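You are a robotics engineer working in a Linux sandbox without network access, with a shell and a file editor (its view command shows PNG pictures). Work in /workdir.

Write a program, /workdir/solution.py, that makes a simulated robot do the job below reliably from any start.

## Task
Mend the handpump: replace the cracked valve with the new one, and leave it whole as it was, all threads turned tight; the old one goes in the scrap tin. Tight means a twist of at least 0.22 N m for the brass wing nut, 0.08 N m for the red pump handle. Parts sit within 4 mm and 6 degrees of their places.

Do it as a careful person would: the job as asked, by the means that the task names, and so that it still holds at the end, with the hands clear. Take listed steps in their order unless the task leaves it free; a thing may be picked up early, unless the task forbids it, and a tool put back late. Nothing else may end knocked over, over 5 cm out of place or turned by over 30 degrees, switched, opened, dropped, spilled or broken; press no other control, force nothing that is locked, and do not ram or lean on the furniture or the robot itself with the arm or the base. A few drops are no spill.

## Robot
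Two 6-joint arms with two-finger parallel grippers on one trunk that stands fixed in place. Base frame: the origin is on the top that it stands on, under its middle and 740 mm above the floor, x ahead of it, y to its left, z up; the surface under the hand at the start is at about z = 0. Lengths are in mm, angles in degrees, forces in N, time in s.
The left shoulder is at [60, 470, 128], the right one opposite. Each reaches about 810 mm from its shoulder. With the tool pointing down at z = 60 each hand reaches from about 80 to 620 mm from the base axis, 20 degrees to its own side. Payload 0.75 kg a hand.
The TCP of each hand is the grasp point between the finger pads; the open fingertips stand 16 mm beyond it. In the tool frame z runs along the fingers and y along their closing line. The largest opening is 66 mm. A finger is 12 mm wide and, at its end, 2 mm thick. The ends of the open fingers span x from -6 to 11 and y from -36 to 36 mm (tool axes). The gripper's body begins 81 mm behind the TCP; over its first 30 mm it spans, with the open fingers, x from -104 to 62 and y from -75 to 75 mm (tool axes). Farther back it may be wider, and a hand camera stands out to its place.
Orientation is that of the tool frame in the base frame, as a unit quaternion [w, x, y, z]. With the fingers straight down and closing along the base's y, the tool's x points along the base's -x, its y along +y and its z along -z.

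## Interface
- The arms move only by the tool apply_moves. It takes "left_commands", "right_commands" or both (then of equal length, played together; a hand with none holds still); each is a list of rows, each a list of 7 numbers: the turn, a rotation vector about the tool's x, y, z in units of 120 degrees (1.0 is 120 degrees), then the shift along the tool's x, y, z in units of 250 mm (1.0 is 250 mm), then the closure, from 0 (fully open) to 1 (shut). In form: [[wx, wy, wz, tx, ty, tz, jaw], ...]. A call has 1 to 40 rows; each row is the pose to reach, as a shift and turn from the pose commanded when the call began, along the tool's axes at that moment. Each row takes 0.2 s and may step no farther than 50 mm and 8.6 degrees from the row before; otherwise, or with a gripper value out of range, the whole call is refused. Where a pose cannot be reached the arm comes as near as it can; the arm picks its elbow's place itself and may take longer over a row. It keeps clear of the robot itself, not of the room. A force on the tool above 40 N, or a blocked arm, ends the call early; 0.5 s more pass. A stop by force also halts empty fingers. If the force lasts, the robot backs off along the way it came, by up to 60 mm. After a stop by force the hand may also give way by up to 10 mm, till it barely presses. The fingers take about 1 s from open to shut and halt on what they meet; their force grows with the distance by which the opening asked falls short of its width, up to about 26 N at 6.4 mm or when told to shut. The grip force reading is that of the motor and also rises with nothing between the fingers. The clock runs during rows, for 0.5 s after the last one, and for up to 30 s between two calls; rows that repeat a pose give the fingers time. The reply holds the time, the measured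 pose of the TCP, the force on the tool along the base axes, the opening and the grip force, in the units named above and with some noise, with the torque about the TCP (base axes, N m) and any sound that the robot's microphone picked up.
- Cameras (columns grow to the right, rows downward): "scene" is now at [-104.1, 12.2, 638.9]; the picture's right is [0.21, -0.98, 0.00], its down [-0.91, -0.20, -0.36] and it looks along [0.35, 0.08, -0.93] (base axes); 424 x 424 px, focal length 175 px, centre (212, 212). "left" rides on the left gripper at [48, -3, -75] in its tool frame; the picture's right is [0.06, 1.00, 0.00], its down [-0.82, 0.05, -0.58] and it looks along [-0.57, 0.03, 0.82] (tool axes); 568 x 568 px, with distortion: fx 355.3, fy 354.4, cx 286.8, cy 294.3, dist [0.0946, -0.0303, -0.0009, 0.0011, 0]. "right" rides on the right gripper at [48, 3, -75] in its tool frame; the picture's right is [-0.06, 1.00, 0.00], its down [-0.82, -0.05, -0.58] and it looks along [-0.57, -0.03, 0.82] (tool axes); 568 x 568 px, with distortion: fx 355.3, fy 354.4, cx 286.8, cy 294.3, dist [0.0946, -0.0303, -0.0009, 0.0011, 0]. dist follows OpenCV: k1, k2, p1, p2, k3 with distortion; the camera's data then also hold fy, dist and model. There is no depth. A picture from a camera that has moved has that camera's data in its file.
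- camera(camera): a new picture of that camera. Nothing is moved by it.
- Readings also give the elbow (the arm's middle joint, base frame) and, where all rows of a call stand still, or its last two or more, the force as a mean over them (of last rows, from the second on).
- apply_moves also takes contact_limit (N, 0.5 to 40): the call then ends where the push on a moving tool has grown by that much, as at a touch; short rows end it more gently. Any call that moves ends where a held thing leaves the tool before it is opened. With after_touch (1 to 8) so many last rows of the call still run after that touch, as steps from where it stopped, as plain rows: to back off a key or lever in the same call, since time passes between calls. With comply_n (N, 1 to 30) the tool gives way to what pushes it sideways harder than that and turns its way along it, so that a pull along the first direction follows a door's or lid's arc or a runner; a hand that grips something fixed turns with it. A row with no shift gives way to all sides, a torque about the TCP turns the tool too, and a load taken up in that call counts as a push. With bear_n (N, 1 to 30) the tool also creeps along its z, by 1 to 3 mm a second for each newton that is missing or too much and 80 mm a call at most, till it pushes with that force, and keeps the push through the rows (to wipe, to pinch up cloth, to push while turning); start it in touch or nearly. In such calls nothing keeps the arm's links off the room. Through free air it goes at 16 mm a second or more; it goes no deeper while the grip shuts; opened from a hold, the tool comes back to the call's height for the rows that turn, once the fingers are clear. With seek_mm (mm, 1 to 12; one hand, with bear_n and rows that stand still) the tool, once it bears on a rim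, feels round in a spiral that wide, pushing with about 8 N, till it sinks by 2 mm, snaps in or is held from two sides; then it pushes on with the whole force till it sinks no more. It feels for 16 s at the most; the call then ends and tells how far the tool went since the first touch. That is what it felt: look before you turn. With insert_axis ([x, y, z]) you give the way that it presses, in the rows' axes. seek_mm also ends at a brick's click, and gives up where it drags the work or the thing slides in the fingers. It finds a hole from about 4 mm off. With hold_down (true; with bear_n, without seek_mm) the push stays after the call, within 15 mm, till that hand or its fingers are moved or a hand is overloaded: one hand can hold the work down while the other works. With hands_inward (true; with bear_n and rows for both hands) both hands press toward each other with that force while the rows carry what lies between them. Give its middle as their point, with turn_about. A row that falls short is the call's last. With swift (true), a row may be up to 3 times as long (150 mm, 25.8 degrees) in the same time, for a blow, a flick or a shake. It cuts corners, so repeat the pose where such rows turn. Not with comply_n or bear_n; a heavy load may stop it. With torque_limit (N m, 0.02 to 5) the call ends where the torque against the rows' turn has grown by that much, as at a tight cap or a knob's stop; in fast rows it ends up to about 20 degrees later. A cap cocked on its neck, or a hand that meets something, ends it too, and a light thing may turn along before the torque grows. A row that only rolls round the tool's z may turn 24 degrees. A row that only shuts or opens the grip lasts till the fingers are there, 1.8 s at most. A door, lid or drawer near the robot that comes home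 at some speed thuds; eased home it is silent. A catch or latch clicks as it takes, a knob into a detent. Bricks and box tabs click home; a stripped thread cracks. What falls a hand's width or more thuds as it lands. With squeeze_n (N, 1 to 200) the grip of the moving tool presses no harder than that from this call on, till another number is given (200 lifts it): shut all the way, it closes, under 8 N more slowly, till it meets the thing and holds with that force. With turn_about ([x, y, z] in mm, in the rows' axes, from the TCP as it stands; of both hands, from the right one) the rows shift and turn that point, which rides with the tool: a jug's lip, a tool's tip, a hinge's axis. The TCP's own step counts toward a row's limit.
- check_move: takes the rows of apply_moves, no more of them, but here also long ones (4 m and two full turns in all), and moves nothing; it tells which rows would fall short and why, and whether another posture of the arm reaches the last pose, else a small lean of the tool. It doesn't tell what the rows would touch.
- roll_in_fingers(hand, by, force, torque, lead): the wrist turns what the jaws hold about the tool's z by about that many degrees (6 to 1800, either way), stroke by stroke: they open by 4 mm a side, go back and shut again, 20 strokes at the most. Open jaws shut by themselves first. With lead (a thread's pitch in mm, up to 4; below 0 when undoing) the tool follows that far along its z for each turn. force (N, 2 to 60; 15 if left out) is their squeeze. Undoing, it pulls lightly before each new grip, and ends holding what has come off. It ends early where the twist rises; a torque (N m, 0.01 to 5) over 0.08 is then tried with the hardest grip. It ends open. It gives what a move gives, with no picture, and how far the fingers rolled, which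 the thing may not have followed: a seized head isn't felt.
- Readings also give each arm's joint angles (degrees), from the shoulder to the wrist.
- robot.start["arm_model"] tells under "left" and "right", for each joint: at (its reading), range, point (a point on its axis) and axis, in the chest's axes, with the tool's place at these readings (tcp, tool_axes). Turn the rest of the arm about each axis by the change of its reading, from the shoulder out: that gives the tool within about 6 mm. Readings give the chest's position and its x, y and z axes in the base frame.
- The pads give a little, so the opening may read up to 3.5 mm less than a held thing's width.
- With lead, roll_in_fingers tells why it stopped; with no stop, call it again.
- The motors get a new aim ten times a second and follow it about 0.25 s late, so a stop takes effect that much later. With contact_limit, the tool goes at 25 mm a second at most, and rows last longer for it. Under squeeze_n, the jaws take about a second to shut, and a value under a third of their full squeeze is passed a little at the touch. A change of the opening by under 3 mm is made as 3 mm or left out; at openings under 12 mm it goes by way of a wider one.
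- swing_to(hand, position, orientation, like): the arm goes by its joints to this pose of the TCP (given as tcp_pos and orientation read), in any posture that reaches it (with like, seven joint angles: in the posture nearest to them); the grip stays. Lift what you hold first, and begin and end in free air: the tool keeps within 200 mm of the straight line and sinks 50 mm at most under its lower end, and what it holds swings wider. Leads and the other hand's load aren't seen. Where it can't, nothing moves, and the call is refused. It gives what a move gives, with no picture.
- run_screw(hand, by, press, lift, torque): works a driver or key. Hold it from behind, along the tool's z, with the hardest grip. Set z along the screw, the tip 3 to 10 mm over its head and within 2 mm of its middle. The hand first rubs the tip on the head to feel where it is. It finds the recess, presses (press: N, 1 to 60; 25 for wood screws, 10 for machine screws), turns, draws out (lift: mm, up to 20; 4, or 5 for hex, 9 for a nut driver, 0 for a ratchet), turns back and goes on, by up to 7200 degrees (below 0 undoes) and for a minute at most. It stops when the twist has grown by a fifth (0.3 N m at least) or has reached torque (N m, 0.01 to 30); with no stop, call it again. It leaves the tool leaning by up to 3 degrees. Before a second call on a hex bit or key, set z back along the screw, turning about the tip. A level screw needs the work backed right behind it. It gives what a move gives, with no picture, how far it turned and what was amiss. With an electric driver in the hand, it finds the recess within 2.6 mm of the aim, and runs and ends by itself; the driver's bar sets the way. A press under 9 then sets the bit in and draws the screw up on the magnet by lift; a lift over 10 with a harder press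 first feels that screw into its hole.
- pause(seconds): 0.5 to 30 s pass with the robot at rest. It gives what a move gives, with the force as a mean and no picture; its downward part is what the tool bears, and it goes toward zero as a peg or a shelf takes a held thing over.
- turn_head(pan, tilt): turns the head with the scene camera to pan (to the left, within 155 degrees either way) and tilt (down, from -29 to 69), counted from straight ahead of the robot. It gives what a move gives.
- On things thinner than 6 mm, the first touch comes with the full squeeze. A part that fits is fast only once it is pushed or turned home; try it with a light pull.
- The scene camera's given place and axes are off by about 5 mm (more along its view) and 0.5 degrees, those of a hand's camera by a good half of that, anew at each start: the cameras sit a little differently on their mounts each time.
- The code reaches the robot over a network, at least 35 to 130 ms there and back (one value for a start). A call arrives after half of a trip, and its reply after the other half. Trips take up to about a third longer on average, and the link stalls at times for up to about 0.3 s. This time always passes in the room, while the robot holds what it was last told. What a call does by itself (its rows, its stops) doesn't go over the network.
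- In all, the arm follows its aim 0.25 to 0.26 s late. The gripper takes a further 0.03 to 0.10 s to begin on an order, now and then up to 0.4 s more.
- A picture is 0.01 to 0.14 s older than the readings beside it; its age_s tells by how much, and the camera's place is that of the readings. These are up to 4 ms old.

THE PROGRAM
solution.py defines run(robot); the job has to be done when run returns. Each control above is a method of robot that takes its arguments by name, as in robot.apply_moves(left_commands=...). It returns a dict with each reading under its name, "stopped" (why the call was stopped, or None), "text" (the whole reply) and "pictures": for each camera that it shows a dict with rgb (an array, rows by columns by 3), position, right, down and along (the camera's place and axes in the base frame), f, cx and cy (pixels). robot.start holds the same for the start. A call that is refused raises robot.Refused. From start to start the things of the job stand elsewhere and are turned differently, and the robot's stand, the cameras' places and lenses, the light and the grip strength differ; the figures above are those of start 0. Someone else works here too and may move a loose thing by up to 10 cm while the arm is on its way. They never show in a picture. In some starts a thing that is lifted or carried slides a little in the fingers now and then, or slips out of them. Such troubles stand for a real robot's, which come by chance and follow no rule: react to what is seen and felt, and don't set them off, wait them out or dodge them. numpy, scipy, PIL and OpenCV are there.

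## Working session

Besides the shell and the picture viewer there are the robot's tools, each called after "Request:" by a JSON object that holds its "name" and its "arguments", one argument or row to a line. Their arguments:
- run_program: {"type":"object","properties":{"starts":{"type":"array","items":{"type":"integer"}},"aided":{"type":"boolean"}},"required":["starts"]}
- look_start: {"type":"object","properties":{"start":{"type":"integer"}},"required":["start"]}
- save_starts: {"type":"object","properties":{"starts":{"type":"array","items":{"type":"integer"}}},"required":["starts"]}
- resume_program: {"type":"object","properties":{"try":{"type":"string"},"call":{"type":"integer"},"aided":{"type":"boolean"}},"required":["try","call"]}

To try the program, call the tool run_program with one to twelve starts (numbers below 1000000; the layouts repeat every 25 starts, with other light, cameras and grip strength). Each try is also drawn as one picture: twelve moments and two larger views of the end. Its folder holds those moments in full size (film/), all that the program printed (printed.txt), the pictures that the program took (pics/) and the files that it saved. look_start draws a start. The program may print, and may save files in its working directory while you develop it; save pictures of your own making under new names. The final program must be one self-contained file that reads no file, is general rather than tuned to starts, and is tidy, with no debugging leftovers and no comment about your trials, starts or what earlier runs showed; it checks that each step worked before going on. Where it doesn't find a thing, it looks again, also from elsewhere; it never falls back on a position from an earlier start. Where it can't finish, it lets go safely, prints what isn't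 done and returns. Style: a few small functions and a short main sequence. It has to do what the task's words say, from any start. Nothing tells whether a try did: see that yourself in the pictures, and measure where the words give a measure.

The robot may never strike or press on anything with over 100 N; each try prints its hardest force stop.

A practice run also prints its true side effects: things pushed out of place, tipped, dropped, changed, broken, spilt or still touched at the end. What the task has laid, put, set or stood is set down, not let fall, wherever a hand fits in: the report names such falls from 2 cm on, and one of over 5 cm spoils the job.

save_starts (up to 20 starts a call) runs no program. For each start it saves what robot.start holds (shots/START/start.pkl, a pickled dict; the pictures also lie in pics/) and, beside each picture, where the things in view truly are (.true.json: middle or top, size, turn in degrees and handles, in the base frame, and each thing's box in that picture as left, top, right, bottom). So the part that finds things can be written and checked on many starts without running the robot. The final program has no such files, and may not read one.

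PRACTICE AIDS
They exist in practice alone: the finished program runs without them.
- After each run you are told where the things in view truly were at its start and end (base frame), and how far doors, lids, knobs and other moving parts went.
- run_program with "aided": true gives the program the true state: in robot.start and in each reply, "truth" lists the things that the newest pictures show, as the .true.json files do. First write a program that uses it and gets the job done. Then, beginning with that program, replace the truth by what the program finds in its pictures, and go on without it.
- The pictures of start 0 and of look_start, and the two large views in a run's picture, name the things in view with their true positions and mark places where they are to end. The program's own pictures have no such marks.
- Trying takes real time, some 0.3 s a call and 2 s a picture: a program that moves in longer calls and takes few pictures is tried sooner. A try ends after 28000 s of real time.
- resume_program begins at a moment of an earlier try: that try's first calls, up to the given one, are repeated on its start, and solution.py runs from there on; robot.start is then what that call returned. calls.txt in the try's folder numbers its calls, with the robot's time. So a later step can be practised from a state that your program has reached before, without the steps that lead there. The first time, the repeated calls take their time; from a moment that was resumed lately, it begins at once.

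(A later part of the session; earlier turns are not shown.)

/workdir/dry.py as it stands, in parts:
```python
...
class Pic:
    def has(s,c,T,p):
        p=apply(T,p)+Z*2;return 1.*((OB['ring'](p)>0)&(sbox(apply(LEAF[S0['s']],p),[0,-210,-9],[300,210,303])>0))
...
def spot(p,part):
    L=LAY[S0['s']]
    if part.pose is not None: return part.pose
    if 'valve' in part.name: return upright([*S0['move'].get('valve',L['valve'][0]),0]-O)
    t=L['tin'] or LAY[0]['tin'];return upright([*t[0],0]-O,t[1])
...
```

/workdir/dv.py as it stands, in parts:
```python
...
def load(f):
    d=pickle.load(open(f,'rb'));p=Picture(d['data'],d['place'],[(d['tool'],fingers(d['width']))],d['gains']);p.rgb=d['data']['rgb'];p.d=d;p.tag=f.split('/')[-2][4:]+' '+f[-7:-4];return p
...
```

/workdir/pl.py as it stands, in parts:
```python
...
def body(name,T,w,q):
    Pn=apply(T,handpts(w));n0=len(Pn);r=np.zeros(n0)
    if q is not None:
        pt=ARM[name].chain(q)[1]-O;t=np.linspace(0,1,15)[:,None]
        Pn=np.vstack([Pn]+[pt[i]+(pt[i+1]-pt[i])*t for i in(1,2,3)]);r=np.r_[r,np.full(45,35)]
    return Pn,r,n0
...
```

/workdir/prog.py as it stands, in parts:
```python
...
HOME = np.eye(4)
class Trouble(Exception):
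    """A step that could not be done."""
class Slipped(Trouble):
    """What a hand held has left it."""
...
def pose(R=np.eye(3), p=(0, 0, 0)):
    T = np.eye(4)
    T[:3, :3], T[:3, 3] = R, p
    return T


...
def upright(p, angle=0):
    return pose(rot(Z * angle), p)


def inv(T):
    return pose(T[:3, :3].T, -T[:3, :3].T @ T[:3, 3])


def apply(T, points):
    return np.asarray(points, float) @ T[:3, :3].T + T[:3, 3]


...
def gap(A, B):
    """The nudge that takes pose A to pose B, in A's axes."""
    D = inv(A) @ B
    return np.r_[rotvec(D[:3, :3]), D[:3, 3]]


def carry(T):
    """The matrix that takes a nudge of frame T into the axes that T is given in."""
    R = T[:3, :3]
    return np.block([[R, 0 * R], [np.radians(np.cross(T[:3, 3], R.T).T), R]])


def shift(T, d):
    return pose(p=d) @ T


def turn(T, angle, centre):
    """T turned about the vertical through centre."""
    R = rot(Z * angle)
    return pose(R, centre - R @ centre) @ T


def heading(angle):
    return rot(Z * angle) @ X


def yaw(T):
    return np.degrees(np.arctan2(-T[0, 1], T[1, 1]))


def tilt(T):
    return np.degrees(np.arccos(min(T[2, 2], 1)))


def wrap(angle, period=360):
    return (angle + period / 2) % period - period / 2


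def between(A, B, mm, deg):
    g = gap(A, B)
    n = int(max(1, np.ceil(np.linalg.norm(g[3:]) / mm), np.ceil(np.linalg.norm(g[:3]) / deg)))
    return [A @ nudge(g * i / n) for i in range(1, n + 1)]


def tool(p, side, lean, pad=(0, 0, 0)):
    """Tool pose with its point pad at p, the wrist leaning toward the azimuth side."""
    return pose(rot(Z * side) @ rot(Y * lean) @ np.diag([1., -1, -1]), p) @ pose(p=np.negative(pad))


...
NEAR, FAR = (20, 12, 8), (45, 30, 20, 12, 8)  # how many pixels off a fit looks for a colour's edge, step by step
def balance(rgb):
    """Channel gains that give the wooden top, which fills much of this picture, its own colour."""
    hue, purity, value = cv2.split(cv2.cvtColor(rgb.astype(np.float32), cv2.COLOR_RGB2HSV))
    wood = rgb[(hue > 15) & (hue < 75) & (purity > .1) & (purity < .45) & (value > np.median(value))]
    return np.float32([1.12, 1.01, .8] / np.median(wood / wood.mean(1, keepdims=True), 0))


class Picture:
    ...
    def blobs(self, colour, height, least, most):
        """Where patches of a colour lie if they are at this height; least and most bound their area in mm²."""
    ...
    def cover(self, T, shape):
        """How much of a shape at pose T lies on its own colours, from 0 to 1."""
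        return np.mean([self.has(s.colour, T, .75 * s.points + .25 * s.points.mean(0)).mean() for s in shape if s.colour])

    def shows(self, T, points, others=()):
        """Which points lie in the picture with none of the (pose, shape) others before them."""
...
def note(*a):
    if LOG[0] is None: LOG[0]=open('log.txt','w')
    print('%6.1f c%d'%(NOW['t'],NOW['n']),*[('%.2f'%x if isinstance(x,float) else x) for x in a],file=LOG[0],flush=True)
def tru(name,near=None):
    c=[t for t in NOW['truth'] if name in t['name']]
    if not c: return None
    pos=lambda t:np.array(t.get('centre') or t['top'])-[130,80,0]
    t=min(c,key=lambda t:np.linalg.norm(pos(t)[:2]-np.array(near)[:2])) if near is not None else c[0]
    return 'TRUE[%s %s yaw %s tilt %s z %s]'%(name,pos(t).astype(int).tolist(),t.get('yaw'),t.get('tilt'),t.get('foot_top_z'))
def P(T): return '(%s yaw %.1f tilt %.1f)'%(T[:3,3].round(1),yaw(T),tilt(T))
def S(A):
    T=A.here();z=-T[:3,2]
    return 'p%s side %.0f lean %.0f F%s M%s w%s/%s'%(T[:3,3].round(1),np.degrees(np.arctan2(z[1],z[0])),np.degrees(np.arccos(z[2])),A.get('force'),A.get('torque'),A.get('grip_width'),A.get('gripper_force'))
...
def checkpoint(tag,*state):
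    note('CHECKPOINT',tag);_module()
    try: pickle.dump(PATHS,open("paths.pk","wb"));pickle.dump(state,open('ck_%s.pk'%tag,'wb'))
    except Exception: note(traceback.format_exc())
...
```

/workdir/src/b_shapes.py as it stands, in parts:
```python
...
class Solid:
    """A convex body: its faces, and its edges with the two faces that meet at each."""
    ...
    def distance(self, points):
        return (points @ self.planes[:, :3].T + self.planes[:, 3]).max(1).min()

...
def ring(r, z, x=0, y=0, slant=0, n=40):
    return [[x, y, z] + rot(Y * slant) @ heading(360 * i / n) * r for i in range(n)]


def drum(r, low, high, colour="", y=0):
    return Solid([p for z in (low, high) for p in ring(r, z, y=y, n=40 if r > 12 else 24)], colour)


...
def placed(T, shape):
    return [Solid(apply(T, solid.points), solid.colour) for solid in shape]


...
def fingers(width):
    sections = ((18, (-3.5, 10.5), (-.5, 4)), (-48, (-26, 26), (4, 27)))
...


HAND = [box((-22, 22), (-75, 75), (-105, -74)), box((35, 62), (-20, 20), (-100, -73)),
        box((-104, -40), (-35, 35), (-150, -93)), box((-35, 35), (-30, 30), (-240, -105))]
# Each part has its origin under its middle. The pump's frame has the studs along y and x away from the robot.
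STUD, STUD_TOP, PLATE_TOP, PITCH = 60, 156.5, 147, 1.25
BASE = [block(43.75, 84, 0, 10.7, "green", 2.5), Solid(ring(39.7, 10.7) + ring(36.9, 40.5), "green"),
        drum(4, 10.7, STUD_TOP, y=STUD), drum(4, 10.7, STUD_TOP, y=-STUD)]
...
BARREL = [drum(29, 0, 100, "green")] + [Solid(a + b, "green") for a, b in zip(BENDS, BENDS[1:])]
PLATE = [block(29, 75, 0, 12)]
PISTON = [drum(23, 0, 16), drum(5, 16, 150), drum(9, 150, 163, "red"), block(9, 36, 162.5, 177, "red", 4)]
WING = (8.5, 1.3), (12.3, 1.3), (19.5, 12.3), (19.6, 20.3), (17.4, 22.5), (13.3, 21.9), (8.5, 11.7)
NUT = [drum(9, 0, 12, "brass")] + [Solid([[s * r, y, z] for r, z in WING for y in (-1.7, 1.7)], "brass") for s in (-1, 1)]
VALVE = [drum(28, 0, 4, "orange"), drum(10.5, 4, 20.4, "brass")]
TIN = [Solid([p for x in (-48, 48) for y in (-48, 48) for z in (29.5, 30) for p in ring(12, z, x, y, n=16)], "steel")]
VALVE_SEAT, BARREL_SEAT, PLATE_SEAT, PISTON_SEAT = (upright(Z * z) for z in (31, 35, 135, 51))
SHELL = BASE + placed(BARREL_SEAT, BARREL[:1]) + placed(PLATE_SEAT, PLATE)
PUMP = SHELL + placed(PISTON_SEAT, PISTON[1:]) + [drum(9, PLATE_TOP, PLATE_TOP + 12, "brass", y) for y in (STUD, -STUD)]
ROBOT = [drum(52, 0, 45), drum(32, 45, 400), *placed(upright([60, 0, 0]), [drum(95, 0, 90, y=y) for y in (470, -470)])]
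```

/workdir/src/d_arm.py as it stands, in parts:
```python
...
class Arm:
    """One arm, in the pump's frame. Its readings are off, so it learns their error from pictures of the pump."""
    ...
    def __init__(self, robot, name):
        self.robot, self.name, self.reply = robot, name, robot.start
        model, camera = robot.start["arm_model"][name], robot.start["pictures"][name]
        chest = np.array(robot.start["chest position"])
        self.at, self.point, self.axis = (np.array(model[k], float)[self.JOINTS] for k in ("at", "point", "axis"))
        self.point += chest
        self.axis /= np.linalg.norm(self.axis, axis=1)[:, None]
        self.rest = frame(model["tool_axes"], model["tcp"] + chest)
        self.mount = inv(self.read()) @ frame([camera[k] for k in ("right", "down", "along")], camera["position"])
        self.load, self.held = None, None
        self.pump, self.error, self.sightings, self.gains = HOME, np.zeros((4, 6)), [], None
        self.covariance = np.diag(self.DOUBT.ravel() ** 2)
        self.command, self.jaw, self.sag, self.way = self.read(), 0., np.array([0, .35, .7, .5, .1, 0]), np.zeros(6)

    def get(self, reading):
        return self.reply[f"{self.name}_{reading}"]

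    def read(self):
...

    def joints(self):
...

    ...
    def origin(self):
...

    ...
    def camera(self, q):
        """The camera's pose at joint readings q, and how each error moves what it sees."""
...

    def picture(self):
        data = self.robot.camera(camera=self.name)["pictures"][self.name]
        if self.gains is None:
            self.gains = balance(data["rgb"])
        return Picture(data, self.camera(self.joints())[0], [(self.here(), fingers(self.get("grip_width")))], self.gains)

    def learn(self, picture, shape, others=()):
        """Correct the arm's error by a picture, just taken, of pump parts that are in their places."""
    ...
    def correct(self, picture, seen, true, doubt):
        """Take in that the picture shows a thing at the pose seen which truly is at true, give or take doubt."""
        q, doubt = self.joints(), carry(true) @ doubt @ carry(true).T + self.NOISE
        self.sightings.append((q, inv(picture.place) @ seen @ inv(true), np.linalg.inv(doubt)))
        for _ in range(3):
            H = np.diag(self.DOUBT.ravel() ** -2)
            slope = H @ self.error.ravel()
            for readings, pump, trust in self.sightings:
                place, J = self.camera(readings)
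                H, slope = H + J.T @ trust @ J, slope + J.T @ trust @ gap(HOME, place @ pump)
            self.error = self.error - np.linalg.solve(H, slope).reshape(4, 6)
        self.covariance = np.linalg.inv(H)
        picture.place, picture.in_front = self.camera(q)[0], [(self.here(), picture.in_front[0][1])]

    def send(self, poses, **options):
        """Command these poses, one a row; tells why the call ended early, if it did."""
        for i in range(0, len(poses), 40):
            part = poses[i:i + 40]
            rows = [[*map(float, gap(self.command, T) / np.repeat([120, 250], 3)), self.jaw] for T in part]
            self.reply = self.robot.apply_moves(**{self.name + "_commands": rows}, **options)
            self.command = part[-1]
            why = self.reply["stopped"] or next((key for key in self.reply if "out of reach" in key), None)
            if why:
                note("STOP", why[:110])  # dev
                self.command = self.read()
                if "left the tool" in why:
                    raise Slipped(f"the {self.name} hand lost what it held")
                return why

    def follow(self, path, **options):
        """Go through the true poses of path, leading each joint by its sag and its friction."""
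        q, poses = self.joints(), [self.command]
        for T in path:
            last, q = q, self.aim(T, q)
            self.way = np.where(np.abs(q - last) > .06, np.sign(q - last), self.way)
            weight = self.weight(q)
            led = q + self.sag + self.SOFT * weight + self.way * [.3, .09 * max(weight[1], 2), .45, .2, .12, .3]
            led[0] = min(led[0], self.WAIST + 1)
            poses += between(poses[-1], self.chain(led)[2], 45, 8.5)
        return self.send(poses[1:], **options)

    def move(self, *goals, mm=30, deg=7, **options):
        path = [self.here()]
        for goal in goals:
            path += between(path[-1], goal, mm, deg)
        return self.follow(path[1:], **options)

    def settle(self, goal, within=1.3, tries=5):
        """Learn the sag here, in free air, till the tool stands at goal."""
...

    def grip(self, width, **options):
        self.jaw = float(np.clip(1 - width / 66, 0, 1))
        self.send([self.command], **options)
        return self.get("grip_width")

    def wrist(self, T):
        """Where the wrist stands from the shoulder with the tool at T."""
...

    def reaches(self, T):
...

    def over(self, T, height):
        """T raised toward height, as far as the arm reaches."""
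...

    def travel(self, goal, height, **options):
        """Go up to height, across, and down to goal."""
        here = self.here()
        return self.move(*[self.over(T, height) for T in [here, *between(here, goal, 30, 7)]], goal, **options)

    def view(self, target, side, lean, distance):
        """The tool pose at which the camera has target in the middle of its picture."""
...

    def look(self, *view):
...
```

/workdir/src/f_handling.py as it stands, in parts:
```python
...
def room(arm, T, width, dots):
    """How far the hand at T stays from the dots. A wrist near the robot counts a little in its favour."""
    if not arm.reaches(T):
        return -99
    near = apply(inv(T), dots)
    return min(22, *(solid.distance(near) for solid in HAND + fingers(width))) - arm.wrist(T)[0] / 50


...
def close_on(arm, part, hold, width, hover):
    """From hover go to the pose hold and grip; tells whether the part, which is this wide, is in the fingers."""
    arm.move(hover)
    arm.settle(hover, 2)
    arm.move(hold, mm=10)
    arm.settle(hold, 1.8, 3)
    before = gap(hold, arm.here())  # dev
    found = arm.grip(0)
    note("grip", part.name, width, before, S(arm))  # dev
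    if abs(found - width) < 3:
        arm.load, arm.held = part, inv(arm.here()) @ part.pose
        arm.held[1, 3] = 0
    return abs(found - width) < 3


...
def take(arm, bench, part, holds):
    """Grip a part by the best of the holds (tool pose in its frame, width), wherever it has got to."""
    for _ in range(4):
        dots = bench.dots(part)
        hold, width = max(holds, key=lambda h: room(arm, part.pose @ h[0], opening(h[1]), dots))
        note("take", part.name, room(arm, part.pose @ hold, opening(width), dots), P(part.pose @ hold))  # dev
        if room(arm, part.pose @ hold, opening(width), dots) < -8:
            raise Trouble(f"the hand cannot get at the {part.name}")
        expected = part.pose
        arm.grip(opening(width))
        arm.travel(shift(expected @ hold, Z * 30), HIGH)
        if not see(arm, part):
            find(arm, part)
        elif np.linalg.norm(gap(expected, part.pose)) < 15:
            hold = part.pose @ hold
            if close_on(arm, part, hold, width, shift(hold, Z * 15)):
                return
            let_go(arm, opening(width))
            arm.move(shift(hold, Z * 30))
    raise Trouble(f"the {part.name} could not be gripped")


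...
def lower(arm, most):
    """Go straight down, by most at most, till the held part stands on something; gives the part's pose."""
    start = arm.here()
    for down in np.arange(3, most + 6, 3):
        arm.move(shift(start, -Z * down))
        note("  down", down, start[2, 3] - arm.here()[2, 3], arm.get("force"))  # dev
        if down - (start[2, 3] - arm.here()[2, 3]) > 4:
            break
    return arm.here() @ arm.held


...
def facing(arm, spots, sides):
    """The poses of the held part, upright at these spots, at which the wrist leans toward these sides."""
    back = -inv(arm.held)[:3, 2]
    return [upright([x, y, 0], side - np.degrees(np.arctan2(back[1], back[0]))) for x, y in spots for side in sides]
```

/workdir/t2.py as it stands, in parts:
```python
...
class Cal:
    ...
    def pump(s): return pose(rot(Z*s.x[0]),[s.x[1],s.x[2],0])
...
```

```bash
cd /workdir && mkdir -p old/src24 && cp src/*.py old/src24/ && python3 - <<'E'
import re
def sub(f,a,b):
    s=open(f).read();assert s.count(a)==1,(f,a,s.count(a));open(f,'w').write(s.replace(a,b))
sub('src/b_shapes.py','PISTON = [drum(23, 0, 16), drum(5, 16, 150),','PISTON = [drum(23, 0, HEAD), drum(5, HEAD, 150),')
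sub('src/b_shapes.py','STUD, STUD_TOP, PLATE_TOP, PITCH = 60, 156.5, 147, 1.25','STUD, STUD_TOP, COLLAR_TOP, PLATE_TOP, HEAD, PITCH = 60, 156.5, 40.5, 147, 24, 1.25')
sub('src/b_shapes.py','ring(36.9, 40.5)','ring(36.9, COLLAR_TOP)')
sub('src/d_arm.py','''                self.command = self.read()
                if "left the tool" in why:
                    raise Slipped(f"the {self.name} hand lost what it held")
                return why
''','''                self.command = self.read()
                return why
''')
sub('src/d_arm.py','note("STOP", why[:110])','note("STOP", why[:110], S(self), tru(self.load.name, self.here()[:3, 3]) if self.load else "")')
sub('src/d_arm.py','''        return self.send(poses[1:], **options)

    def move(self, *goals, mm=30, deg=7, **options):
        path = [self.here()]
        for goal in goals:
            path += between(path[-1], goal, mm, deg)
        return self.follow(path[1:], **options)
''','''        why = self.send(poses[1:], **options)
        if self.load and self.get("grip_width") < self.span - 4:
            raise Slipped(f"the {self.load.name} slipped from the {self.name} hand")
        if why and "left the tool" in why and len(path) > 1:
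            passed = np.argmin([np.linalg.norm(gap(self.here(), T)) for T in path[:-1]])
            return self.follow(path[passed + 1:], **options)
        return why

    def move(self, *goals, mm=30, deg=7):
        path = [self.here()]
        for goal in goals:
            path += between(path[-1], goal, mm, deg)
        self.follow(path[1:])
''')
sub('src/d_arm.py','self.load, self.held = None, None','self.load, self.held, self.span = None, None, 0')
sub('src/d_arm.py','''    def travel(self, goal, height, **options):
        """Go up to height, across, and down to goal."""
        here = self.here()
        return self.move(*[self.over(T, height) for T in [here, *between(here, goal, 30, 7)]], goal, **options)
''','''    def travel(self, goal, height):
        """Go up to height, across, and down to goal."""
        here, (up, across) = self.here(), (9, 20) if self.load else (30, 30)
        path = [self.over(T, height) for T in between(here, goal, across, 7)]
        self.follow(between(here, self.over(here, height), up, 7) + path + between(path[-1], goal, across, 7))
        if np.linalg.norm(gap(goal, self.here())) > 35:
            raise Trouble(f"the {self.name} arm was held up")
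''')
sub('src/d_arm.py','''    def grip(self, width, **options):
        self.jaw = float(np.clip(1 - width / 66, 0, 1))
        self.send([self.command], **options)
''','''    def grip(self, width):
        self.jaw = float(np.clip(1 - width / 66, 0, 1))
        self.send([self.command])
''')
sub('src/d_arm.py','''    def picture(self):
        data = self.robot.camera(camera=self.name)["pictures"][self.name]
        if self.gains is None:
            self.gains = balance(data["rgb"])
        return Picture(data, self.camera(self.joints())[0], [(self.here(), fingers(self.get("grip_width")))], self.gains)
''','''    def hand(self):
        return self.here(), fingers(self.get("grip_width"))

    def picture(self):
        data = self.robot.camera(camera=self.name)["pictures"][self.name]
        if self.gains is None:
            self.gains = balance(data["rgb"])
        return Picture(data, self.camera(self.joints())[0], [self.hand()], self.gains)
''')
sub('src/d_arm.py','picture.place, picture.in_front = self.camera(q)[0], [(self.here(), picture.in_front[0][1])]','picture.place, picture.in_front = self.camera(q)[0], [self.hand()]')
E
cat > src/e_parts.py <<'E'
# ---------------------------------------------------------------- the things on the top

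class Part:
    """A loose thing with its last known pose and its seat in the pump. It looks the same after a turn by period.

    Each hold is a tool pose in the part's frame, the part's width there and a mark against that hold."""

    def __init__(self, name, shape, period, seat=None, holds=(), opening=52, more=()):
        self.name, self.shape, self.period, self.holds, self.opening = name, shape, period, holds, opening
        self.seat = self.pose = seat
        self.bulk = Solid(np.vstack([solid.points for solid in [*shape, *more]]))

    def turns(self, T, step):
        return [T @ upright([0, 0, 0], a) for a in range(0, self.period, step)]

    def in_seat(self, T):
        return np.linalg.norm((T - self.seat)[:3, 3]) < 2.5 and tilt(T) < 4


def nut_hold(nut, side):
    """The hold on a nut from this side, a multiple of 90 degrees from its wings: by the wing tips or by the hub."""
    if round((yaw(nut) - side) / 90) % 2:
        return tool(nut[:3, 3] + Z * 15.5, side, 48, (3, 0, 8)), 38.8, 15
    return tool(nut[:3, 3] + Z * 10.5, side, 48, (3.5, 0, 11)), 16.8, 0


def handle_hold(side):
    return tool(Z * 169, side, 55, (3.5, 0, 6)), 17.2, abs(wrap(side - 90, 180)) / 3


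class Bench:
    """What is known to stand on the top, and pictures that show where it is bare."""

    def __init__(self, robot_base):
        knob = [(tool(Z * 14, side, lean, (3.5, 0, 11)), 20.5, mark) for side in range(0, 360, 10) for lean, mark in ((27, 0), (42, 12))]
        self.nuts = {name: Part(f"{name} wing nut", NUT, 180, upright([0, y, PLATE_TOP], 90),
                                [nut_hold(HOME, side) for side in (0, 90, 180, 270)]) for name, y in (("left", STUD), ("right", -STUD))}
        self.piston = Part("piston", PISTON, 180, PISTON_SEAT, [handle_hold(side + skew) for side in (90, -90) for skew in (0, 25, -25)],
                           more=[drum(80, HEAD, HEAD + 12)])
        self.barrel = Part("barrel", BARREL, 360, BARREL_SEAT, [(tool(Z * 91, 55, 21, (3.5, 0, 8)), 57, 0)], 66)
        self.old, self.new = (Part(name, VALVE, 1, VALVE_SEAT, knob, 40) for name in ("cracked valve", "new valve"))
        self.tin = Part("scrap tin", TIN, 90, more=[drum(60, 0, 1)])
        self.parts = [*self.nuts.values(), self.piston, self.barrel, self.old, self.new, self.tin]
        self.fixed, self.pictures = np.vstack([solid.dots for solid in BASE + placed(robot_base, ROBOT)]), []

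    def dots(self, but):
        return np.vstack([self.fixed] + [apply(p.pose, p.bulk.dots) for p in self.parts if p is not but])

    def bare(self, T, part):
        points = apply(T, part.bulk.dots[::7] * [1.2, 1.2, 0])
        return np.max([picture.has("wood", HOME, points) for picture in self.pictures], 0).mean()


E
git rm -q --cached x 2>/dev/null; rm src/e_survey.py src/f_handling.py src/g_nuts.py
cat > src/f_looking.py <<'E'
# ---------------------------------------------------------------- looking

HIGH = 262  # the height at which a hand clears the whole pump
REST = {"left": tool((0, 250, 300), 45, 10), "right": tool((170, -480, 300), -60, 10)}

# Views of the pump: side, lean, distance and the height looked at.
VIEWS = {"left": [(50, 15, 320, 130), (90, 45, 300, 80), (90, 55, 210, 80), (70, 35, 240, 130), (70, 15, 210, 130),
                  (10, 0, 260, 130), (-20, 15, 190, 130)],
         "right": [(-55, 10, 320, 130), (-85, 45, 260, 130), (-70, 55, 220, 80), (-40, 55, 260, 80),
                   (-55, 20, 210, 130), (-25, 15, 210, 130)]}

# High views of the top: the point looked at, side and lean.
LOOKOUTS = {"left": [((-40, 160, 0), 30, -10), ((130, -20, 0), 70, -18), ((-70, 40, 0), 60, -5), ((60, 200, 0), 70, -15),
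                     ((-110, 220, 0), 0, -5), ((130, -150, 0), 110, 0)],
            "right": [((-40, -290, 0), -25, -10), ((140, -160, 0), -60, -15), ((260, -330, 0), -110, -15),
                      ((-70, -260, 0), -50, 0), ((0, -380, 0), -10, -15)]}


def rest(arm):
    arm.travel(REST[arm.name], HIGH)


def find_pump(arm):
    """Look over the middle of the top for the red handle on its green body."""
    for target in ([160, 60, 130], [200, 140, 130], [200, -40, 130], [300, 60, 130]):
        picture = arm.look(target, 50, 10, 380)
        guesses = [upright(p * [1, 1, 0], a) for p in picture.blobs("red", 220, 400, 4000) for a in range(-90, 90, 10)]
        T, share, doubt = picture.spot(guesses, PUMP, [3, 3, 10, 15, 15, 15], rough=FAR)
        note("find_pump", len(guesses), share, P(T))  # dev
        if share > .65:
            arm.pump = upright(T[:3, 3] * [1, 1, 0], yaw(T))
            return arm.correct(picture, T, HOME, doubt)
    raise Trouble("the pump was not found")


def calibrate(arm):
    seen = sum(arm.learn(arm.look(Z * height, *view), PUMP) for *view, height in VIEWS[arm.name])
    note("calibrated", arm.name, seen, arm.error.ravel(), P(arm.origin()))  # dev
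    if seen < 4:
        raise Trouble(f"the {arm.name} hand cannot see the pump well enough")


def locate(picture, part, expected, doubt, others=()):
    """The pose of a part that should be about where expected, if the picture shows it. Nuts and handle may have spun."""
    T, share, _ = picture.spot([expected], part.shape, doubt, others)
    if share < .72 and part.period == 180:
        guesses = [shift(G, Z * up) for G in part.turns(expected, 10) for up in (0, -2, 2)]
        T, share, _ = max((T, share, _), picture.spot(guesses, part.shape, doubt, others), key=lambda found: found[1])
    note("see", part.name, share, gap(expected, T), P(T), tru(part.name, T[:3, 3]))  # dev
    spun = yaw(inv(expected) @ T)
    return T @ upright([0, 0, 0], wrap(spun, part.period) - spun) if share > .5 else None


def see(arm, part, others=(), doubt=(1, 1, 15, 4, 4, 3)):
    """Measure a part that should stand about where it was; tells whether it is there."""
    T = locate(arm.picture(), part, part.pose, doubt, others)
    if T is not None:
        part.pose = upright(T[:3, 3], yaw(T))
    return T is not None


def see_load(arm, picture=None, others=()):
    """Measure how the held part lies in the fingers; tells whether it could be seen."""
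    T = locate(picture or arm.picture(), arm.load, arm.here() @ arm.held, (4, 4, 8, 2, 2, 3), others)
    if T is not None:
        arm.held = inv(arm.here()) @ T
    return T is not None


def spot_on_top(picture, part):
    """Where a picture shows the part standing on the top, if it does."""
    solid = max((solid for solid in part.shape if solid.colour), key=lambda solid: np.ptp(solid.points, axis=0)[:2].prod())
    area = np.sort(np.ptp(solid.points, axis=0))[1:].prod()
    best, place = .7, None
    for blob in picture.blobs(solid.colour, solid.points[:, 2].mean(), area / 5, area * 4)[:6]:
        T, share, _ = picture.spot(part.turns(upright(blob * [1, 1, 0]), 15), part.shape, [1, 1, 15, 15, 15, 3], rough=FAR)
        note("spot", part.name, share, picture.cover(T, part.shape), picture.shows(T, part.bulk.dots).mean(), P(T), tru(part.name, T[:3, 3]))  # dev
        if share > best and picture.cover(T, part.shape) > .4 and picture.shows(T, part.bulk.dots).mean() > .7:
            best, place = share, upright(T[:3, 3] * [1, 1, 0], yaw(T))
    return place


def look_out(arm, lookout):
    arm.travel(arm.view(*lookout, 390), HIGH)
    return arm.picture()


def find(arm, part, pictures=None):
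    """Look for a part all over this hand's side of the top, first near where it was."""
    for picture in pictures or (look_out(arm, lookout) for lookout in
                                sorted(LOOKOUTS[arm.name], key=lambda view: np.linalg.norm(view[0] - part.pose[:3, 3]))):
        T = spot_on_top(picture, part)
        if T is not None:
            part.pose = T
            return
    raise Trouble(f"the {part.name} was not found")


def survey(left, right):
    """Learn where the pump, the new valve and the tin are, and how each arm errs."""
    find_pump(left)
    calibrate(left)
    bench, right.pump = Bench(inv(left.origin())), left.origin()
    for arm, part in ((left, bench.new), (right, bench.tin)):
        if arm is right:
            calibrate(right)
        pictures = [look_out(arm, lookout) for lookout in LOOKOUTS[arm.name]]
        bench.pictures += pictures
        find(arm, part, pictures)
        rest(arm)
    return bench


E
cat > src/g_handling.py <<'E'
# ---------------------------------------------------------------- taking, carrying and setting down

def room(arm, T, opening, dots):
    """How far the hand at T stays from the dots. A wrist near the robot counts a little in its favour."""
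    if not arm.reaches(T):
        return -99
    near = apply(inv(T), dots)
    return min(22, *(solid.distance(near) for solid in HAND + fingers(opening))) - arm.wrist(T)[0] / 50


def close_on(arm, part, hold, width, hover):
    """From hover go to the pose hold and grip; tells whether the part, which is this wide, is in the fingers."""
    arm.move(hover)
    arm.settle(hover, 2)
    arm.move(hold, mm=10)
    arm.settle(hold, 1.8, 3)
    before = gap(hold, arm.here())  # dev
    arm.span = arm.grip(0)
    note("grip", part.name, width, before, S(arm))  # dev
    if abs(arm.span - width) < 3:
        arm.load, arm.held = part, inv(arm.here()) @ part.pose
        arm.held[1, 3] = 0
    else:
        arm.grip(part.opening)
    return arm.load is part


def let_go(arm):
    part, arm.load = arm.load, None
    T = arm.here() @ arm.held
    part.pose = upright(T[:3, 3], yaw(T))
    arm.grip(part.opening)


def take(arm, bench, part):
    """Grip a part by the hold that leaves the most room, wherever it has got to."""
    for _ in range(5):
        if arm.load is part:
            return
        dots, expected = bench.dots(part), part.pose
        hold, width, _ = max(part.holds, key=lambda h: room(arm, expected @ h[0], part.opening, dots) - h[2])
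        note("take", part.name, room(arm, expected @ hold, part.opening, dots), H(expected @ hold))  # dev
        if room(arm, expected @ hold, part.opening, dots) < -8:
            raise Trouble(f"the {arm.name} hand cannot get at the {part.name}")
        arm.grip(part.opening)
        arm.travel(shift(expected @ hold, Z * 30), HIGH)
        if not see(arm, part):
            find(arm, part)
        elif np.linalg.norm(gap(expected, part.pose)) < 15:
            close_on(arm, part, part.pose @ hold, width, shift(part.pose @ hold, Z * 15))
    if arm.load is not part:
        raise Trouble(f"the {part.name} could not be gripped")


def bring(arm, T):
    """Carry the held part to pose T, with its foot above the studs on the way."""
    goal = T @ inv(arm.held)
    arm.travel(goal, max(HIGH, STUD_TOP + 22 + goal[2, 3] - T[2, 3]))
    arm.settle(goal, 2)


def lower(arm, most):
    """Go straight down, by most at most, till the held part stands on something; gives the part's pose."""
    start = arm.here()
    for down in np.arange(2, most + 5, 2):
        arm.move(shift(start, -Z * down))
        note("  down", down, gap(start, arm.here()) @ carry(pose(start[:3, :3])).T, arm.get("force"))  # dev
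        if down - (start[2, 3] - arm.here()[2, 3]) > 3.5:
            arm.move(shift(arm.here(), -Z))
            break
    return arm.here() @ arm.held


def facing(arm, spots, sides):
    """The poses of the held part, upright at these spots, at which the wrist leans toward these sides."""
    x, y, _ = -inv(arm.held)[:3, 2]
    return [upright([*spot, 0][:3], side - np.degrees(np.arctan2(y, x))) for spot in spots for side in sides]


def best_place(arm, bench, spots, sides):
    """Of the poses at these spots, the one that leaves the most room and lies best on the bare top."""
    part, dots = arm.load, bench.dots(arm.load)
    return max(facing(arm, spots, sides), key=lambda T: 40 * bench.bare(T, part) + min(
        room(arm, T @ inv(arm.held), part.opening, dots), part.bulk.distance(apply(inv(T), dots))))


def set_down(arm, place):
    """Stand the held part at a place just under it, and see that it stands."""
    part = arm.load
    see_load(arm)
    arm.move(shift(place, Z * 6) @ inv(arm.held), mm=8)
    lower(arm, 20)
    let_go(arm)
    part.pose[2, 3] = place[2, 3]
    arm.move(shift(arm.here(), Z * 30), mm=10)
    if not see(arm, part):
        raise Trouble(f"the {part.name} does not stand where it was put")


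def put_aside(arm, bench, part, spots, sides):
    take(arm, bench, part)
    see_load(arm)
    place = best_place(arm, bench, spots, sides)
    note("place", part.name, P(place), bench.bare(place, part))  # dev
    bring(arm, shift(place, Z * 20))
    set_down(arm, place)


def line_up(arm, goal, eye, around):
    """Hold the held part at goal, as the camera of the arm eye sees it among the pump parts around."""
    for _ in range(4):
        picture, hand = eye.picture(), [arm.hand()]
        eye.learn(picture, around, hand + [(arm.here() @ arm.held, arm.load.shape)])
        if not see_load(arm, picture, hand + [(HOME, around)]):
            raise Trouble(f"the {arm.load.name} cannot be seen in the hand")
        note("  line_up", gap(goal, arm.here() @ arm.held))  # dev
        if np.abs(gap(goal, arm.here() @ arm.held) / [1, 1, 1, .6, .6, 1.5]).max() < 1:
            return
        arm.move(goal @ inv(arm.held), mm=5, deg=3)
        arm.settle(goal @ inv(arm.held), .6, 8)


def insert(arm, seat, mouth, eye, around):
    """Lower the held part into its seat, whose mouth is at this height; where it catches, try a little beside."""
    part, depth = arm.load, mouth + 3 - seat[2, 3]
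    for aside in ((0, 0), (0, 0), (1, 0), (-1, 0), (0, 1), (0, -1), (1.5, 1.5), (-1.5, -1.5), (1.5, -1.5), (-1.5, 1.5)):
        line_up(arm, shift(seat, [*aside, depth]), eye, around)
        above, reached = arm.here(), lower(arm, depth)
        reached[2, 3] = max(reached[2, 3], seat[2, 3])
        seen = locate(eye.picture(), part, reached, (2, 2, 3, 2, 2, 2), [arm.hand()])
        note("insert", part.name, aside, P(reached), tru(part.name, reached[:3, 3]))  # dev
        if seen is not None and part.in_seat(seen):
            return
        arm.move(above, mm=5)
    raise Trouble(f"the {part.name} does not go into its seat")


E
cat > src/h_nuts.py <<'E'
# ---------------------------------------------------------------- the wing nuts

SIDES = {"left": (2, 95), "right": (-80, 7)}  # between which each hand can turn the nut on its side
TIGHT = .48  # N m as read, which includes the wrist's own friction


def back(T, by):
    return T @ pose(p=-Z * by)


def see_nut(arm, nut):
    seen = see(arm, nut, [(PLATE_SEAT, PLATE)], (.5, .5, 15, 1, 1, 3))
    nut.pose[:2, 3] = nut.seat[:2, 3]
    return seen


def grip_nut(arm, nut, way):
    """Grip a nut on its stud so that it can be turned as far as may be (way 1 undoes it); gives that angle."""
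    first, last = SIDES[arm.name][::way]
    for _ in range(6):
        expected = yaw(nut.pose)
        side = first + way * max((way * (expected - first) + 12) % 90 - 12, 0)
        arm.move(back(arm.here(), 10), back(nut_hold(nut.pose, side)[0], 10), deg=8)
        if see_nut(arm, nut) and abs(wrap(yaw(nut.pose) - expected)) < 6:
            hold, width, _ = nut_hold(nut.pose, side)
            if close_on(arm, nut, hold, width, back(hold, 10)):
                return last - side
    raise Trouble(f"the {nut.name} could not be gripped")


def turn_nut(arm, angle, step, press=0, **options):
    start, stud = arm.here(), arm.load.seat[:3, 3]
    angles = np.linspace(0, angle, int(abs(angle) / step) + 2)[1:]
    return arm.follow([shift(turn(start, a, stud), Z * (PITCH * a / 360 - press)) for a in angles], **options)


def twirl(arm, nut, height):
    """Spin a loose nut up or down to about this height: the shut fingertips push one of its wings round."""
    def tip(angle):
        at = heading(yaw(nut.pose) + 90 + angle) * 16 + Z * (14.5 + PITCH * angle / 360)
        return tool(nut.pose[:3, 3] + at, np.mean(SIDES[arm.name]), 48, (8.5, 0, 16))

    angle = np.clip((height - nut.pose[2, 3]) / PITCH, -5, 5) * 360
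    path = [tip(a) for a in np.linspace(0, angle + 65 * np.sign(angle), int(abs(angle) / 20) + 4)]
    arm.move(back(arm.here(), 30))
    arm.grip(0)
    arm.move(shift(path[0], Z * 16))
    arm.settle(shift(path[0], Z * 16))
    arm.follow([shift(path[0], Z * 8), path[0], *path, path[-1], path[-2], shift(path[-2], Z * 8), shift(path[-2], Z * 20)])
    nut.pose = shift(turn(nut.pose, angle, nut.pose[:3, 3]), Z * PITCH * angle / 360)
    note("twirled", angle, P(nut.pose), S(arm), tru("nut", nut.pose[:3, 3]))  # dev
    arm.grip(nut.opening)
    see_nut(arm, nut)


def comes_off(arm):
    """Pull lightly on the gripped nut."""
    start = arm.here()
    for up in (8, 16):
        arm.move(shift(start, Z * up), mm=4)
        note("pull", up, arm.here()[2, 3] - start[2, 3], S(arm), tru("nut", start[:3, 3]))  # dev
        if arm.here()[2, 3] - start[2, 3] < (up - 5) / 2:
            arm.move(shift(start, -Z), mm=4)
            return False
    return True


def unscrew(arm, bench):
    """Undo this hand's nut; the hand ends holding it."""
    nut = bench.nuts[arm.name]
    arm.travel(back(nut_hold(nut.pose, np.mean(SIDES[arm.name]))[0], 50), HIGH)
    arm.grip(nut.opening)
    for stroke in range(40):
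        angle = grip_nut(arm, nut, 1)
        turn_nut(arm, angle, 8)
        note("turned", S(arm))  # dev
        if nut.pose[2, 3] > STUD_TOP - 4 and comes_off(arm):
            return
        let_go(arm)
        if stroke < 8 and angle > 45 and nut.pose[2, 3] < STUD_TOP - 5.5:
            arm.move(back(arm.here(), 10))
            if see_nut(arm, nut):
                twirl(arm, nut, STUD_TOP - 3.2)
    raise Trouble(f"the {nut.name} does not come off")


def start_nut(arm, bench):
    """Set this hand's nut on its stud and turn it till the thread holds it."""
    nut, (first, last) = bench.nuts[arm.name], SIDES[arm.name]
    take(arm, bench, nut)
    goal = shift(facing(arm, [nut.seat[:2, 3]], [last - 3])[0], Z * (STUD_TOP + 3))
    bring(arm, shift(goal, Z * 10))
    for _ in range(5):
        line_up(arm, goal, arm, SHELL)
        stands = lower(arm, 8)
        note("on stud", P(stands), tru("nut", stands[:3, 3]))  # dev
        if stands[2, 3] < STUD_TOP - 1:
            turn_nut(arm, first - last + 3, 4, press=4)
            if not comes_off(arm):
                return let_go(arm)
        arm.move(shift(arm.here(), Z * 5), shift(goal, Z * 5) @ inv(arm.held), mm=8)
    raise Trouble(f"the {nut.name} does not take the thread")


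def comes_tight(arm, angle):
    """Turn the gripped nut down by angle, and from where it resists in small steps; tells whether it is tight."""
    end = yaw(arm.here()) + angle
    if turn_nut(arm, angle, 4, torque_limit=.15):
        start = arm.here()
        for more in np.arange(0, wrap(end - yaw(start)) - 6, -2):
            arm.follow([turn(start, more, arm.load.seat[:3, 3])])
            note("  tighten", more, yaw(arm.here()) - yaw(start), S(arm), tru("nut", start[:3, 3]))  # dev
            if arm.get("torque")[2] > TIGHT:
                arm.move(arm.here())
                return True
    note("turned", S(arm))  # dev
    return False


def tighten(arm, bench):
    nut = bench.nuts[arm.name]
    for stroke in range(40):
        arm.move(back(arm.here(), 10))
        if stroke < 8 and see_nut(arm, nut) and nut.pose[2, 3] > PLATE_TOP + 3:
            twirl(arm, nut, PLATE_TOP + 1.2)
        tight = comes_tight(arm, grip_nut(arm, nut, -1))
        let_go(arm)
        if tight:
            arm.move(back(arm.here(), 10))
            if see_nut(arm, nut) and nut.pose[2, 3] < PLATE_TOP + 1.5:
                return arm.move(back(arm.here(), 40))
    raise Trouble(f"the {nut.name} does not come tight")


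E
cat > src/i_job.py <<'E'
# ---------------------------------------------------------------- the job

# Where things are put aside, and the sides that the wrist may lean toward there.
NUT_PLACES = {"left": ([(-150, 170), (-130, 150), (-130, 130), (-110, 110), (-90, 190), (-70, 230), (-70, 150)], range(-20, 61, 10)),
              "right": ([(300, -250), (320, -150), (330, -470)], (-70, -90))}
PISTON_PLACES = [(270, -380), (330, -320)], (-65,)
BARREL_PLACES = [(45, -150), (60, -170), (100, -160)], (0, 10, 20, 40)
BETWEEN_HANDS = [(195, -158), (215, -130)], (135, 145)
NEAR_LEFT_HAND = [(-10, 165), (10, 150), (-10, 200), (20, 210)], (70, 85, 100)


def scrap(arm, bench):
    """Set the cracked valve down in the tin."""
    valve, tin = bench.old, bench.tin
    take(arm, bench, valve)
    for _ in range(4):
        expected = tin.pose[:3, 3]
        place = best_place(arm, bench, [(*expected[:2], 4)], range(-90, 41, 10))
        bring(arm, shift(place, Z * 70))
        if not see(arm, tin, [(arm.here() @ arm.held, VALVE)]):
            find(arm, tin)
        elif np.linalg.norm(tin.pose[:3, 3] - expected) < 15:
            return set_down(arm, place)
    raise Trouble("the scrap tin does not stay in its place")


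def fit_valve(arm, bench):
    take(arm, bench, bench.new)
    if tilt(arm.held) < 145:  # too slanted a hold for the seat
        put_aside(arm, bench, bench.new, *NEAR_LEFT_HAND)
        take(arm, bench, bench.new)
    see_load(arm)
    seat = facing(arm, [VALVE_SEAT[:3, 3]], [0])[0]
    bring(arm, shift(seat, Z * 25))
    insert(arm, seat, COLLAR_TOP, arm, BASE)
    let_go(arm)


def fit_barrel(arm, bench, eye):
    take(arm, bench, bench.barrel)
    see_load(arm)
    bring(arm, shift(BARREL_SEAT, Z * 20))
    eye.travel(eye.view(Z * 45, -60, 25, 230), HIGH)
    insert(arm, BARREL_SEAT, COLLAR_TOP, eye, BASE)
    let_go(arm)
    rest(eye)


def fit_piston(arm, bench, eye):
    """Lower the piston into the barrel. The plate rides on its head till it lies on the barrel, over the studs."""
    take(arm, bench, bench.piston)
    see_load(arm)
    hover = facing(arm, [Z * (STUD_TOP + 12)], [-65])[0]
    bring(arm, hover)
    eye.travel(eye.view(Z * 165, 70, 15, 250), HIGH)
    piston, held = arm.load, arm.held
    arm.load, arm.held = Part("plate", placed(HOME, PLATE), 180, PLATE_SEAT), held @ upright(Z * HEAD, -yaw(hover))
    arm.load.shape[0].colour = "steel"
    try:
        insert(arm, PLATE_SEAT, STUD_TOP + 3, eye, BASE + placed(BARREL_SEAT, BARREL))
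    finally:
        arm.load, arm.held = piston, held
    arm.move(shift(arm.here(), Z * (PISTON_SEAT[2, 3] + 6 - (arm.here() @ held)[2, 3])), mm=5)
    if lower(arm, 10)[2, 3] > PISTON_SEAT[2, 3] + 3:
        raise Trouble("the piston does not go down")
    let_go(arm)
    rest(eye)


def square_handle(arm, bench):
    """The handle swivels freely: fingers that shut on it turn it back over the studs."""
    piston, (hold, width, _) = bench.piston, handle_hold(90)
    arm.grip(60)
    for _ in range(4):
        arm.travel(shift(PISTON_SEAT @ hold, Z * 30), HIGH)
        if see(arm, piston) and abs(wrap(yaw(piston.pose), 180)) < 2.5:
            return
        piston.pose = PISTON_SEAT
        if close_on(arm, piston, PISTON_SEAT @ hold, width, shift(PISTON_SEAT @ hold, Z * 15)):
            let_go(arm)
    raise Trouble("the handle does not stay straight")


def plan(left, right, bench):
    """The steps of the job: what each is called, its arm, its function and that function's other arguments."""
    for arm in (left, right):
        yield f"undo the {arm.name} wing nut", arm, unscrew, ()
        yield f"put the {arm.name} wing nut aside", arm, put_aside, (bench.nuts[arm.name], *NUT_PLACES[arm.name])
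    yield "lift out the piston and the plate", right, put_aside, (bench.piston, *PISTON_PLACES)
    yield "lift off the barrel", left, put_aside, (bench.barrel, *BARREL_PLACES)
    yield "take out the cracked valve", left, put_aside, (bench.old, *BETWEEN_HANDS)
    yield "put the cracked valve in the tin", right, scrap, ()
    yield "fit the new valve", left, fit_valve, ()
    yield "fit the barrel", left, fit_barrel, (right,)
    yield "fit the piston and the plate", right, fit_piston, (left,)
    yield "turn the handle straight", left, square_handle, ()
    for arm in (left, right):
        yield f"start the {arm.name} wing nut", arm, start_nut, ()
        yield f"tighten the {arm.name} wing nut", arm, tighten, ()
    yield "leave the handle straight", left, square_handle, ()


def persist(arm, bench, step, arguments):
    """Do a step; after a trouble, take it up again from how things stand."""
    for tries_left in range(3, -1, -1):
        try:
            return step(arm, bench, *arguments)
        except Trouble as trouble:
            note("TROUBLE", trouble, S(arm))  # dev
            if isinstance(trouble, Slipped):
                let_go(arm)
            if not tries_left:
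                raise


def run(robot):
    left, right = Arm(robot, "left"), Arm(robot, "right")
    bench = survey(left, right)
    steps = list(plan(left, right, bench))
    for i, (name, arm, step, arguments) in enumerate(steps):
        checkpoint(str(i), left, right, bench)  # dev
        persist(arm, bench, step, arguments)
        if i + 1 == len(steps) or steps[i + 1][1] is not arm:
            rest(arm)
E
sed -n 60,200p dry.py; cat pl.py | head -60
```

```text
patch('find_pump',lambda a:a.look([160,60,130]-O,50,10,380))
def spot(p,part):
    L=LAY[S0['s']]
    if part.pose is not None: return part.pose
    if 'valve' in part.name: return upright([*S0['move'].get('valve',L['valve'][0]),0]-O)
    t=L['tin'] or LAY[0]['tin'];return upright([*t[0],0]-O,t[1])
patch('spot_on_top',spot)
def see(arm,part,*a,**k):
    if 'nut' in part.name and part.pose[2,3]>100: part.pose[2,3]+=(1.5 if S0['bench'].parts[5].pose[2,3]<20 and not S0.get('back') else -1.5);part.pose[2,3]=max(part.pose[2,3],147)
    return True
patch('see',see);patch('feel_load',lambda *a,**k:True)
def comes_off(arm): return not S0.get('back') and S0['bench'].parts[5].pose[2,3]<20 and arm.load.pose[2,3]>154.5
patch('comes_off',comes_off)
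_c=prog.close_on
def close_on(arm,part,hold,width,*a): S0['want']=width;return _c(arm,part,hold,width,*a)
patch('close_on',close_on)
def wrapf(name,key,val):
    f=getattr(prog,name,None)
    def call(*a,**k):
        old=S0.get(key);S0[key]=val(a)
        try: return f(*a,**k)
        finally: S0[key]=old
    if f: patch(name,call)
wrapf('take','target',lambda a:a[2]);wrapf('set_down','target',lambda a:a[0].load)
for n in('unscrew','park_nut','rethread','screw_on','start_nut','tighten'): wrapf(n,'nutwork',lambda a:1);wrapf(n,'target',lambda a:a[0].load or [x for x in a if isinstance(x,Part)][0])
def lower(arm,most):
    T=arm.here()@arm.held;s=arm.load.seat;floor=(155 if 'nut' in arm.load.name else s[2,3]) if np.hypot(*(T[:2,3]-s[:2,3]))<5 else 0
    if 'nut' in arm.load.name and floor: S0['back']=1
    arm.move(shift(arm.here(),Z*(floor-T[2,3])));return arm.here()@arm.held
patch('lower',lower);patch('checkpoint',lambda *a:None)
if hasattr(prog,'dry_patches'): prog.dry_patches(patch,S0)
LIMIT=12
if __name__=='__main__':
    for s in map(int,sys.argv[1:]):
        S0.update(s=s,bench=None,arms=[],rows=0,back=0);prog.START=s if 'K' in prog.os.environ else 0
        try: prog._run(Rb)
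        except Trouble as t: print(s,'TROUBLE',t)
    for (tag,k),v in S0['worst'].items(): print(tag,'|',k,'%.0f'%v[0],'s%d'%v[1],*v[2:])
# offline planner on the new code, pump frame
from prog import *
import prog,pickle
prog.LOG[0]=open('/dev/null','w')
LAY={k:v for k,v in pickle.load(open('/workdir/v/layouts.pkl','rb')).items() if k<25}
O=np.array([130,80,0.])
class Rb: start=pickle.load(open('/workdir/shots/0/start.pkl','rb'))
ARM={n:Arm(Rb,n) for n in('left','right')}
for a in ARM.values(): a.pump=pose(p=O)
LIM=np.array([[-66,76],[-104,70],[2,178],[-175,175],[-105,126],[-175,175.]])
def boxpts(lo,hi,st=7):
    g=np.stack(np.meshgrid(*[np.linspace(a,b,max(2,int((b-a)/st)+2)) for a,b in zip(lo,hi)]),-1).reshape(-1,3)
    return g[((g==lo)|(g==hi)).any(1)]
_H={}
def handpts(w):
    w=round(w)
    if w not in _H:
        F=[]
        for z in np.arange(16,-75,-3.):
            hx=np.interp(z,[-75,-50,-6,16],[30,30,13,5]);cx=np.interp(z,[-50,16],[0,3.5]);inner=w/2+(16-z)*.04;outer=w/2+np.interp(z,[-75,-52,16],[29,29,2])
            F+=[[cx+a*hx,s*y,z] for a in(-1,-.5,0,.5,1) for s in(-1,1) for y in(inner,outer)]
        _H[w]=np.vstack([F,boxpts([-22,-75,-105],[22,75,-74]),boxpts([35,-20,-100],[62,20,-73]),boxpts([-104,-35,-150],[-40,35,-93],12),boxpts([-40,-35,-240],[40,35,-105],12)])
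    return _H[w]
def sbox(P,lo,hi):
    d=np.maximum(np.array(lo)-P,P-hi);return np.linalg.norm(np.maximum(d,0),axis=1)+np.minimum(d.max(1),0)
def scyl(P,x,y,r,z0,z1):
    d=np.c_[np.hypot(P[:,0]-x,P[:,1]-y)-r,np.maximum(z0-P[:,2],P[:,2]-z1)];return np.linalg.norm(np.maximum(d,0),axis=1)+np.minimum(d.max(1),0)
LEAF={s:inv(pose(rot(Z*(L['leaf'][1]+90)),[*L['leaf'][0],0]-O)@pose(rot(Y*29),[-96.5,0,0])) for s,L in LAY.items()}
TIN={s:inv(upright([*L['tin'][0],0]-O,L['tin'][1])) for s,L in LAY.items() if L['tin']}
OB=dict(table=lambda P:P[:,2]+20*(P[:,2]>0),base=lambda P:np.minimum(sbox(P,[-44,-84,0],[44,84,11]),scyl(P,0,0,39,0,40.5)),
 studs=lambda P:np.minimum(scyl(P,0,-60,4,0,157),scyl(P,0,60,4,0,157)),barrel=lambda P:np.minimum(scyl(P,0,0,29,0,135),sbox(P,[-78,-11,85],[-20,11,121])),
 plate=lambda P:sbox(P,[-29,-75,135],[29,75,147]),rod=lambda P:scyl(P,0,0,5,135,215),handle=lambda P:sbox(P,[-9,-36,213],[9,36,228]),
 mast=lambda P:np.minimum(scyl(P,-130,-80,52,0,45),scyl(P,-130,-80,32,0,700)),ring=lambda P:scyl(P,150,-240,26,0,36))
TOP=('handle','rod','plate');BARE=TOP+('barrel',)
def ik(name,T,q0=None):
    A=ARM[name];G=A.origin()@T;w=G[:3,3]-200*G[:3,2];best=None
    q1=np.degrees(np.arctan2(A.point[0][1]-w[1],w[0]-60))
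    for q4,q5 in ((0,90),(50,50),(-50,50)) if q0 is None else [(0,0)]:
        q=A.solve(G,np.array([q1,0,100,q4,q5,0.]) if q0 is None else q0)
        if q0 is None: q[3:]=(q[3:]+180)%360-180
        e=np.abs(gap(G,A.chain(q)[2])).max();m=np.minimum(q-LIM[:,0],LIM[:,1]-q).min()
        if e<.5 and (best is None or (m>0)+(q[4]>0)*.5>best[0]): best=((m>0)+(q[4]>0)*.5,q,m)
        if best and best[0]==1.5: break
    return best[1:] if best else (None,-99)
def body(name,T,w,q):
    Pn=apply(T,handpts(w));n0=len(Pn);r=np.zeros(n0)
    if q is not None:
        pt=ARM[name].chain(q)[1]-O;t=np.linspace(0,1,15)[:,None]
        Pn=np.vstack([Pn]+[pt[i]+(pt[i+1]-pt[i])*t for i in(1,2,3)]);r=np.r_[r,np.full(45,35)]
    return Pn,r,n0
def check(name,T,w,skip=(),starts=range(25),q0=None,extra={}):
    q,m=ik(name,T,q0);Pn,r,n0=body(name,T,w,q)
    d={k:(f(Pn)-r).min() for k,f in {**OB,**extra}.items() if k not in skip}
    d['bases']=min(scyl(Pn[:n0],-70,y,100,0,90).min() for y in(390,-550))
    lf=[(sbox(apply(LEAF[s],Pn),[0,-210,0],[40,210,303])-r).min() for s in starts];d['leaf%d'%list(starts)[np.argmin(lf)]]=min(lf)
    low=Pn[:n0][Pn[:n0,2]<70]
    if len(low) and 'tin' not in skip: d['tin']=min([sbox(apply(TIN[s],low),[-60,-60,0],[60,60,30]).min() for s in starts if s in TIN] or [99])
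    return q,m,d
def show(tag,name,T,w,n=3,**k):
    q,m,d=check(name,T,w,**k)
```

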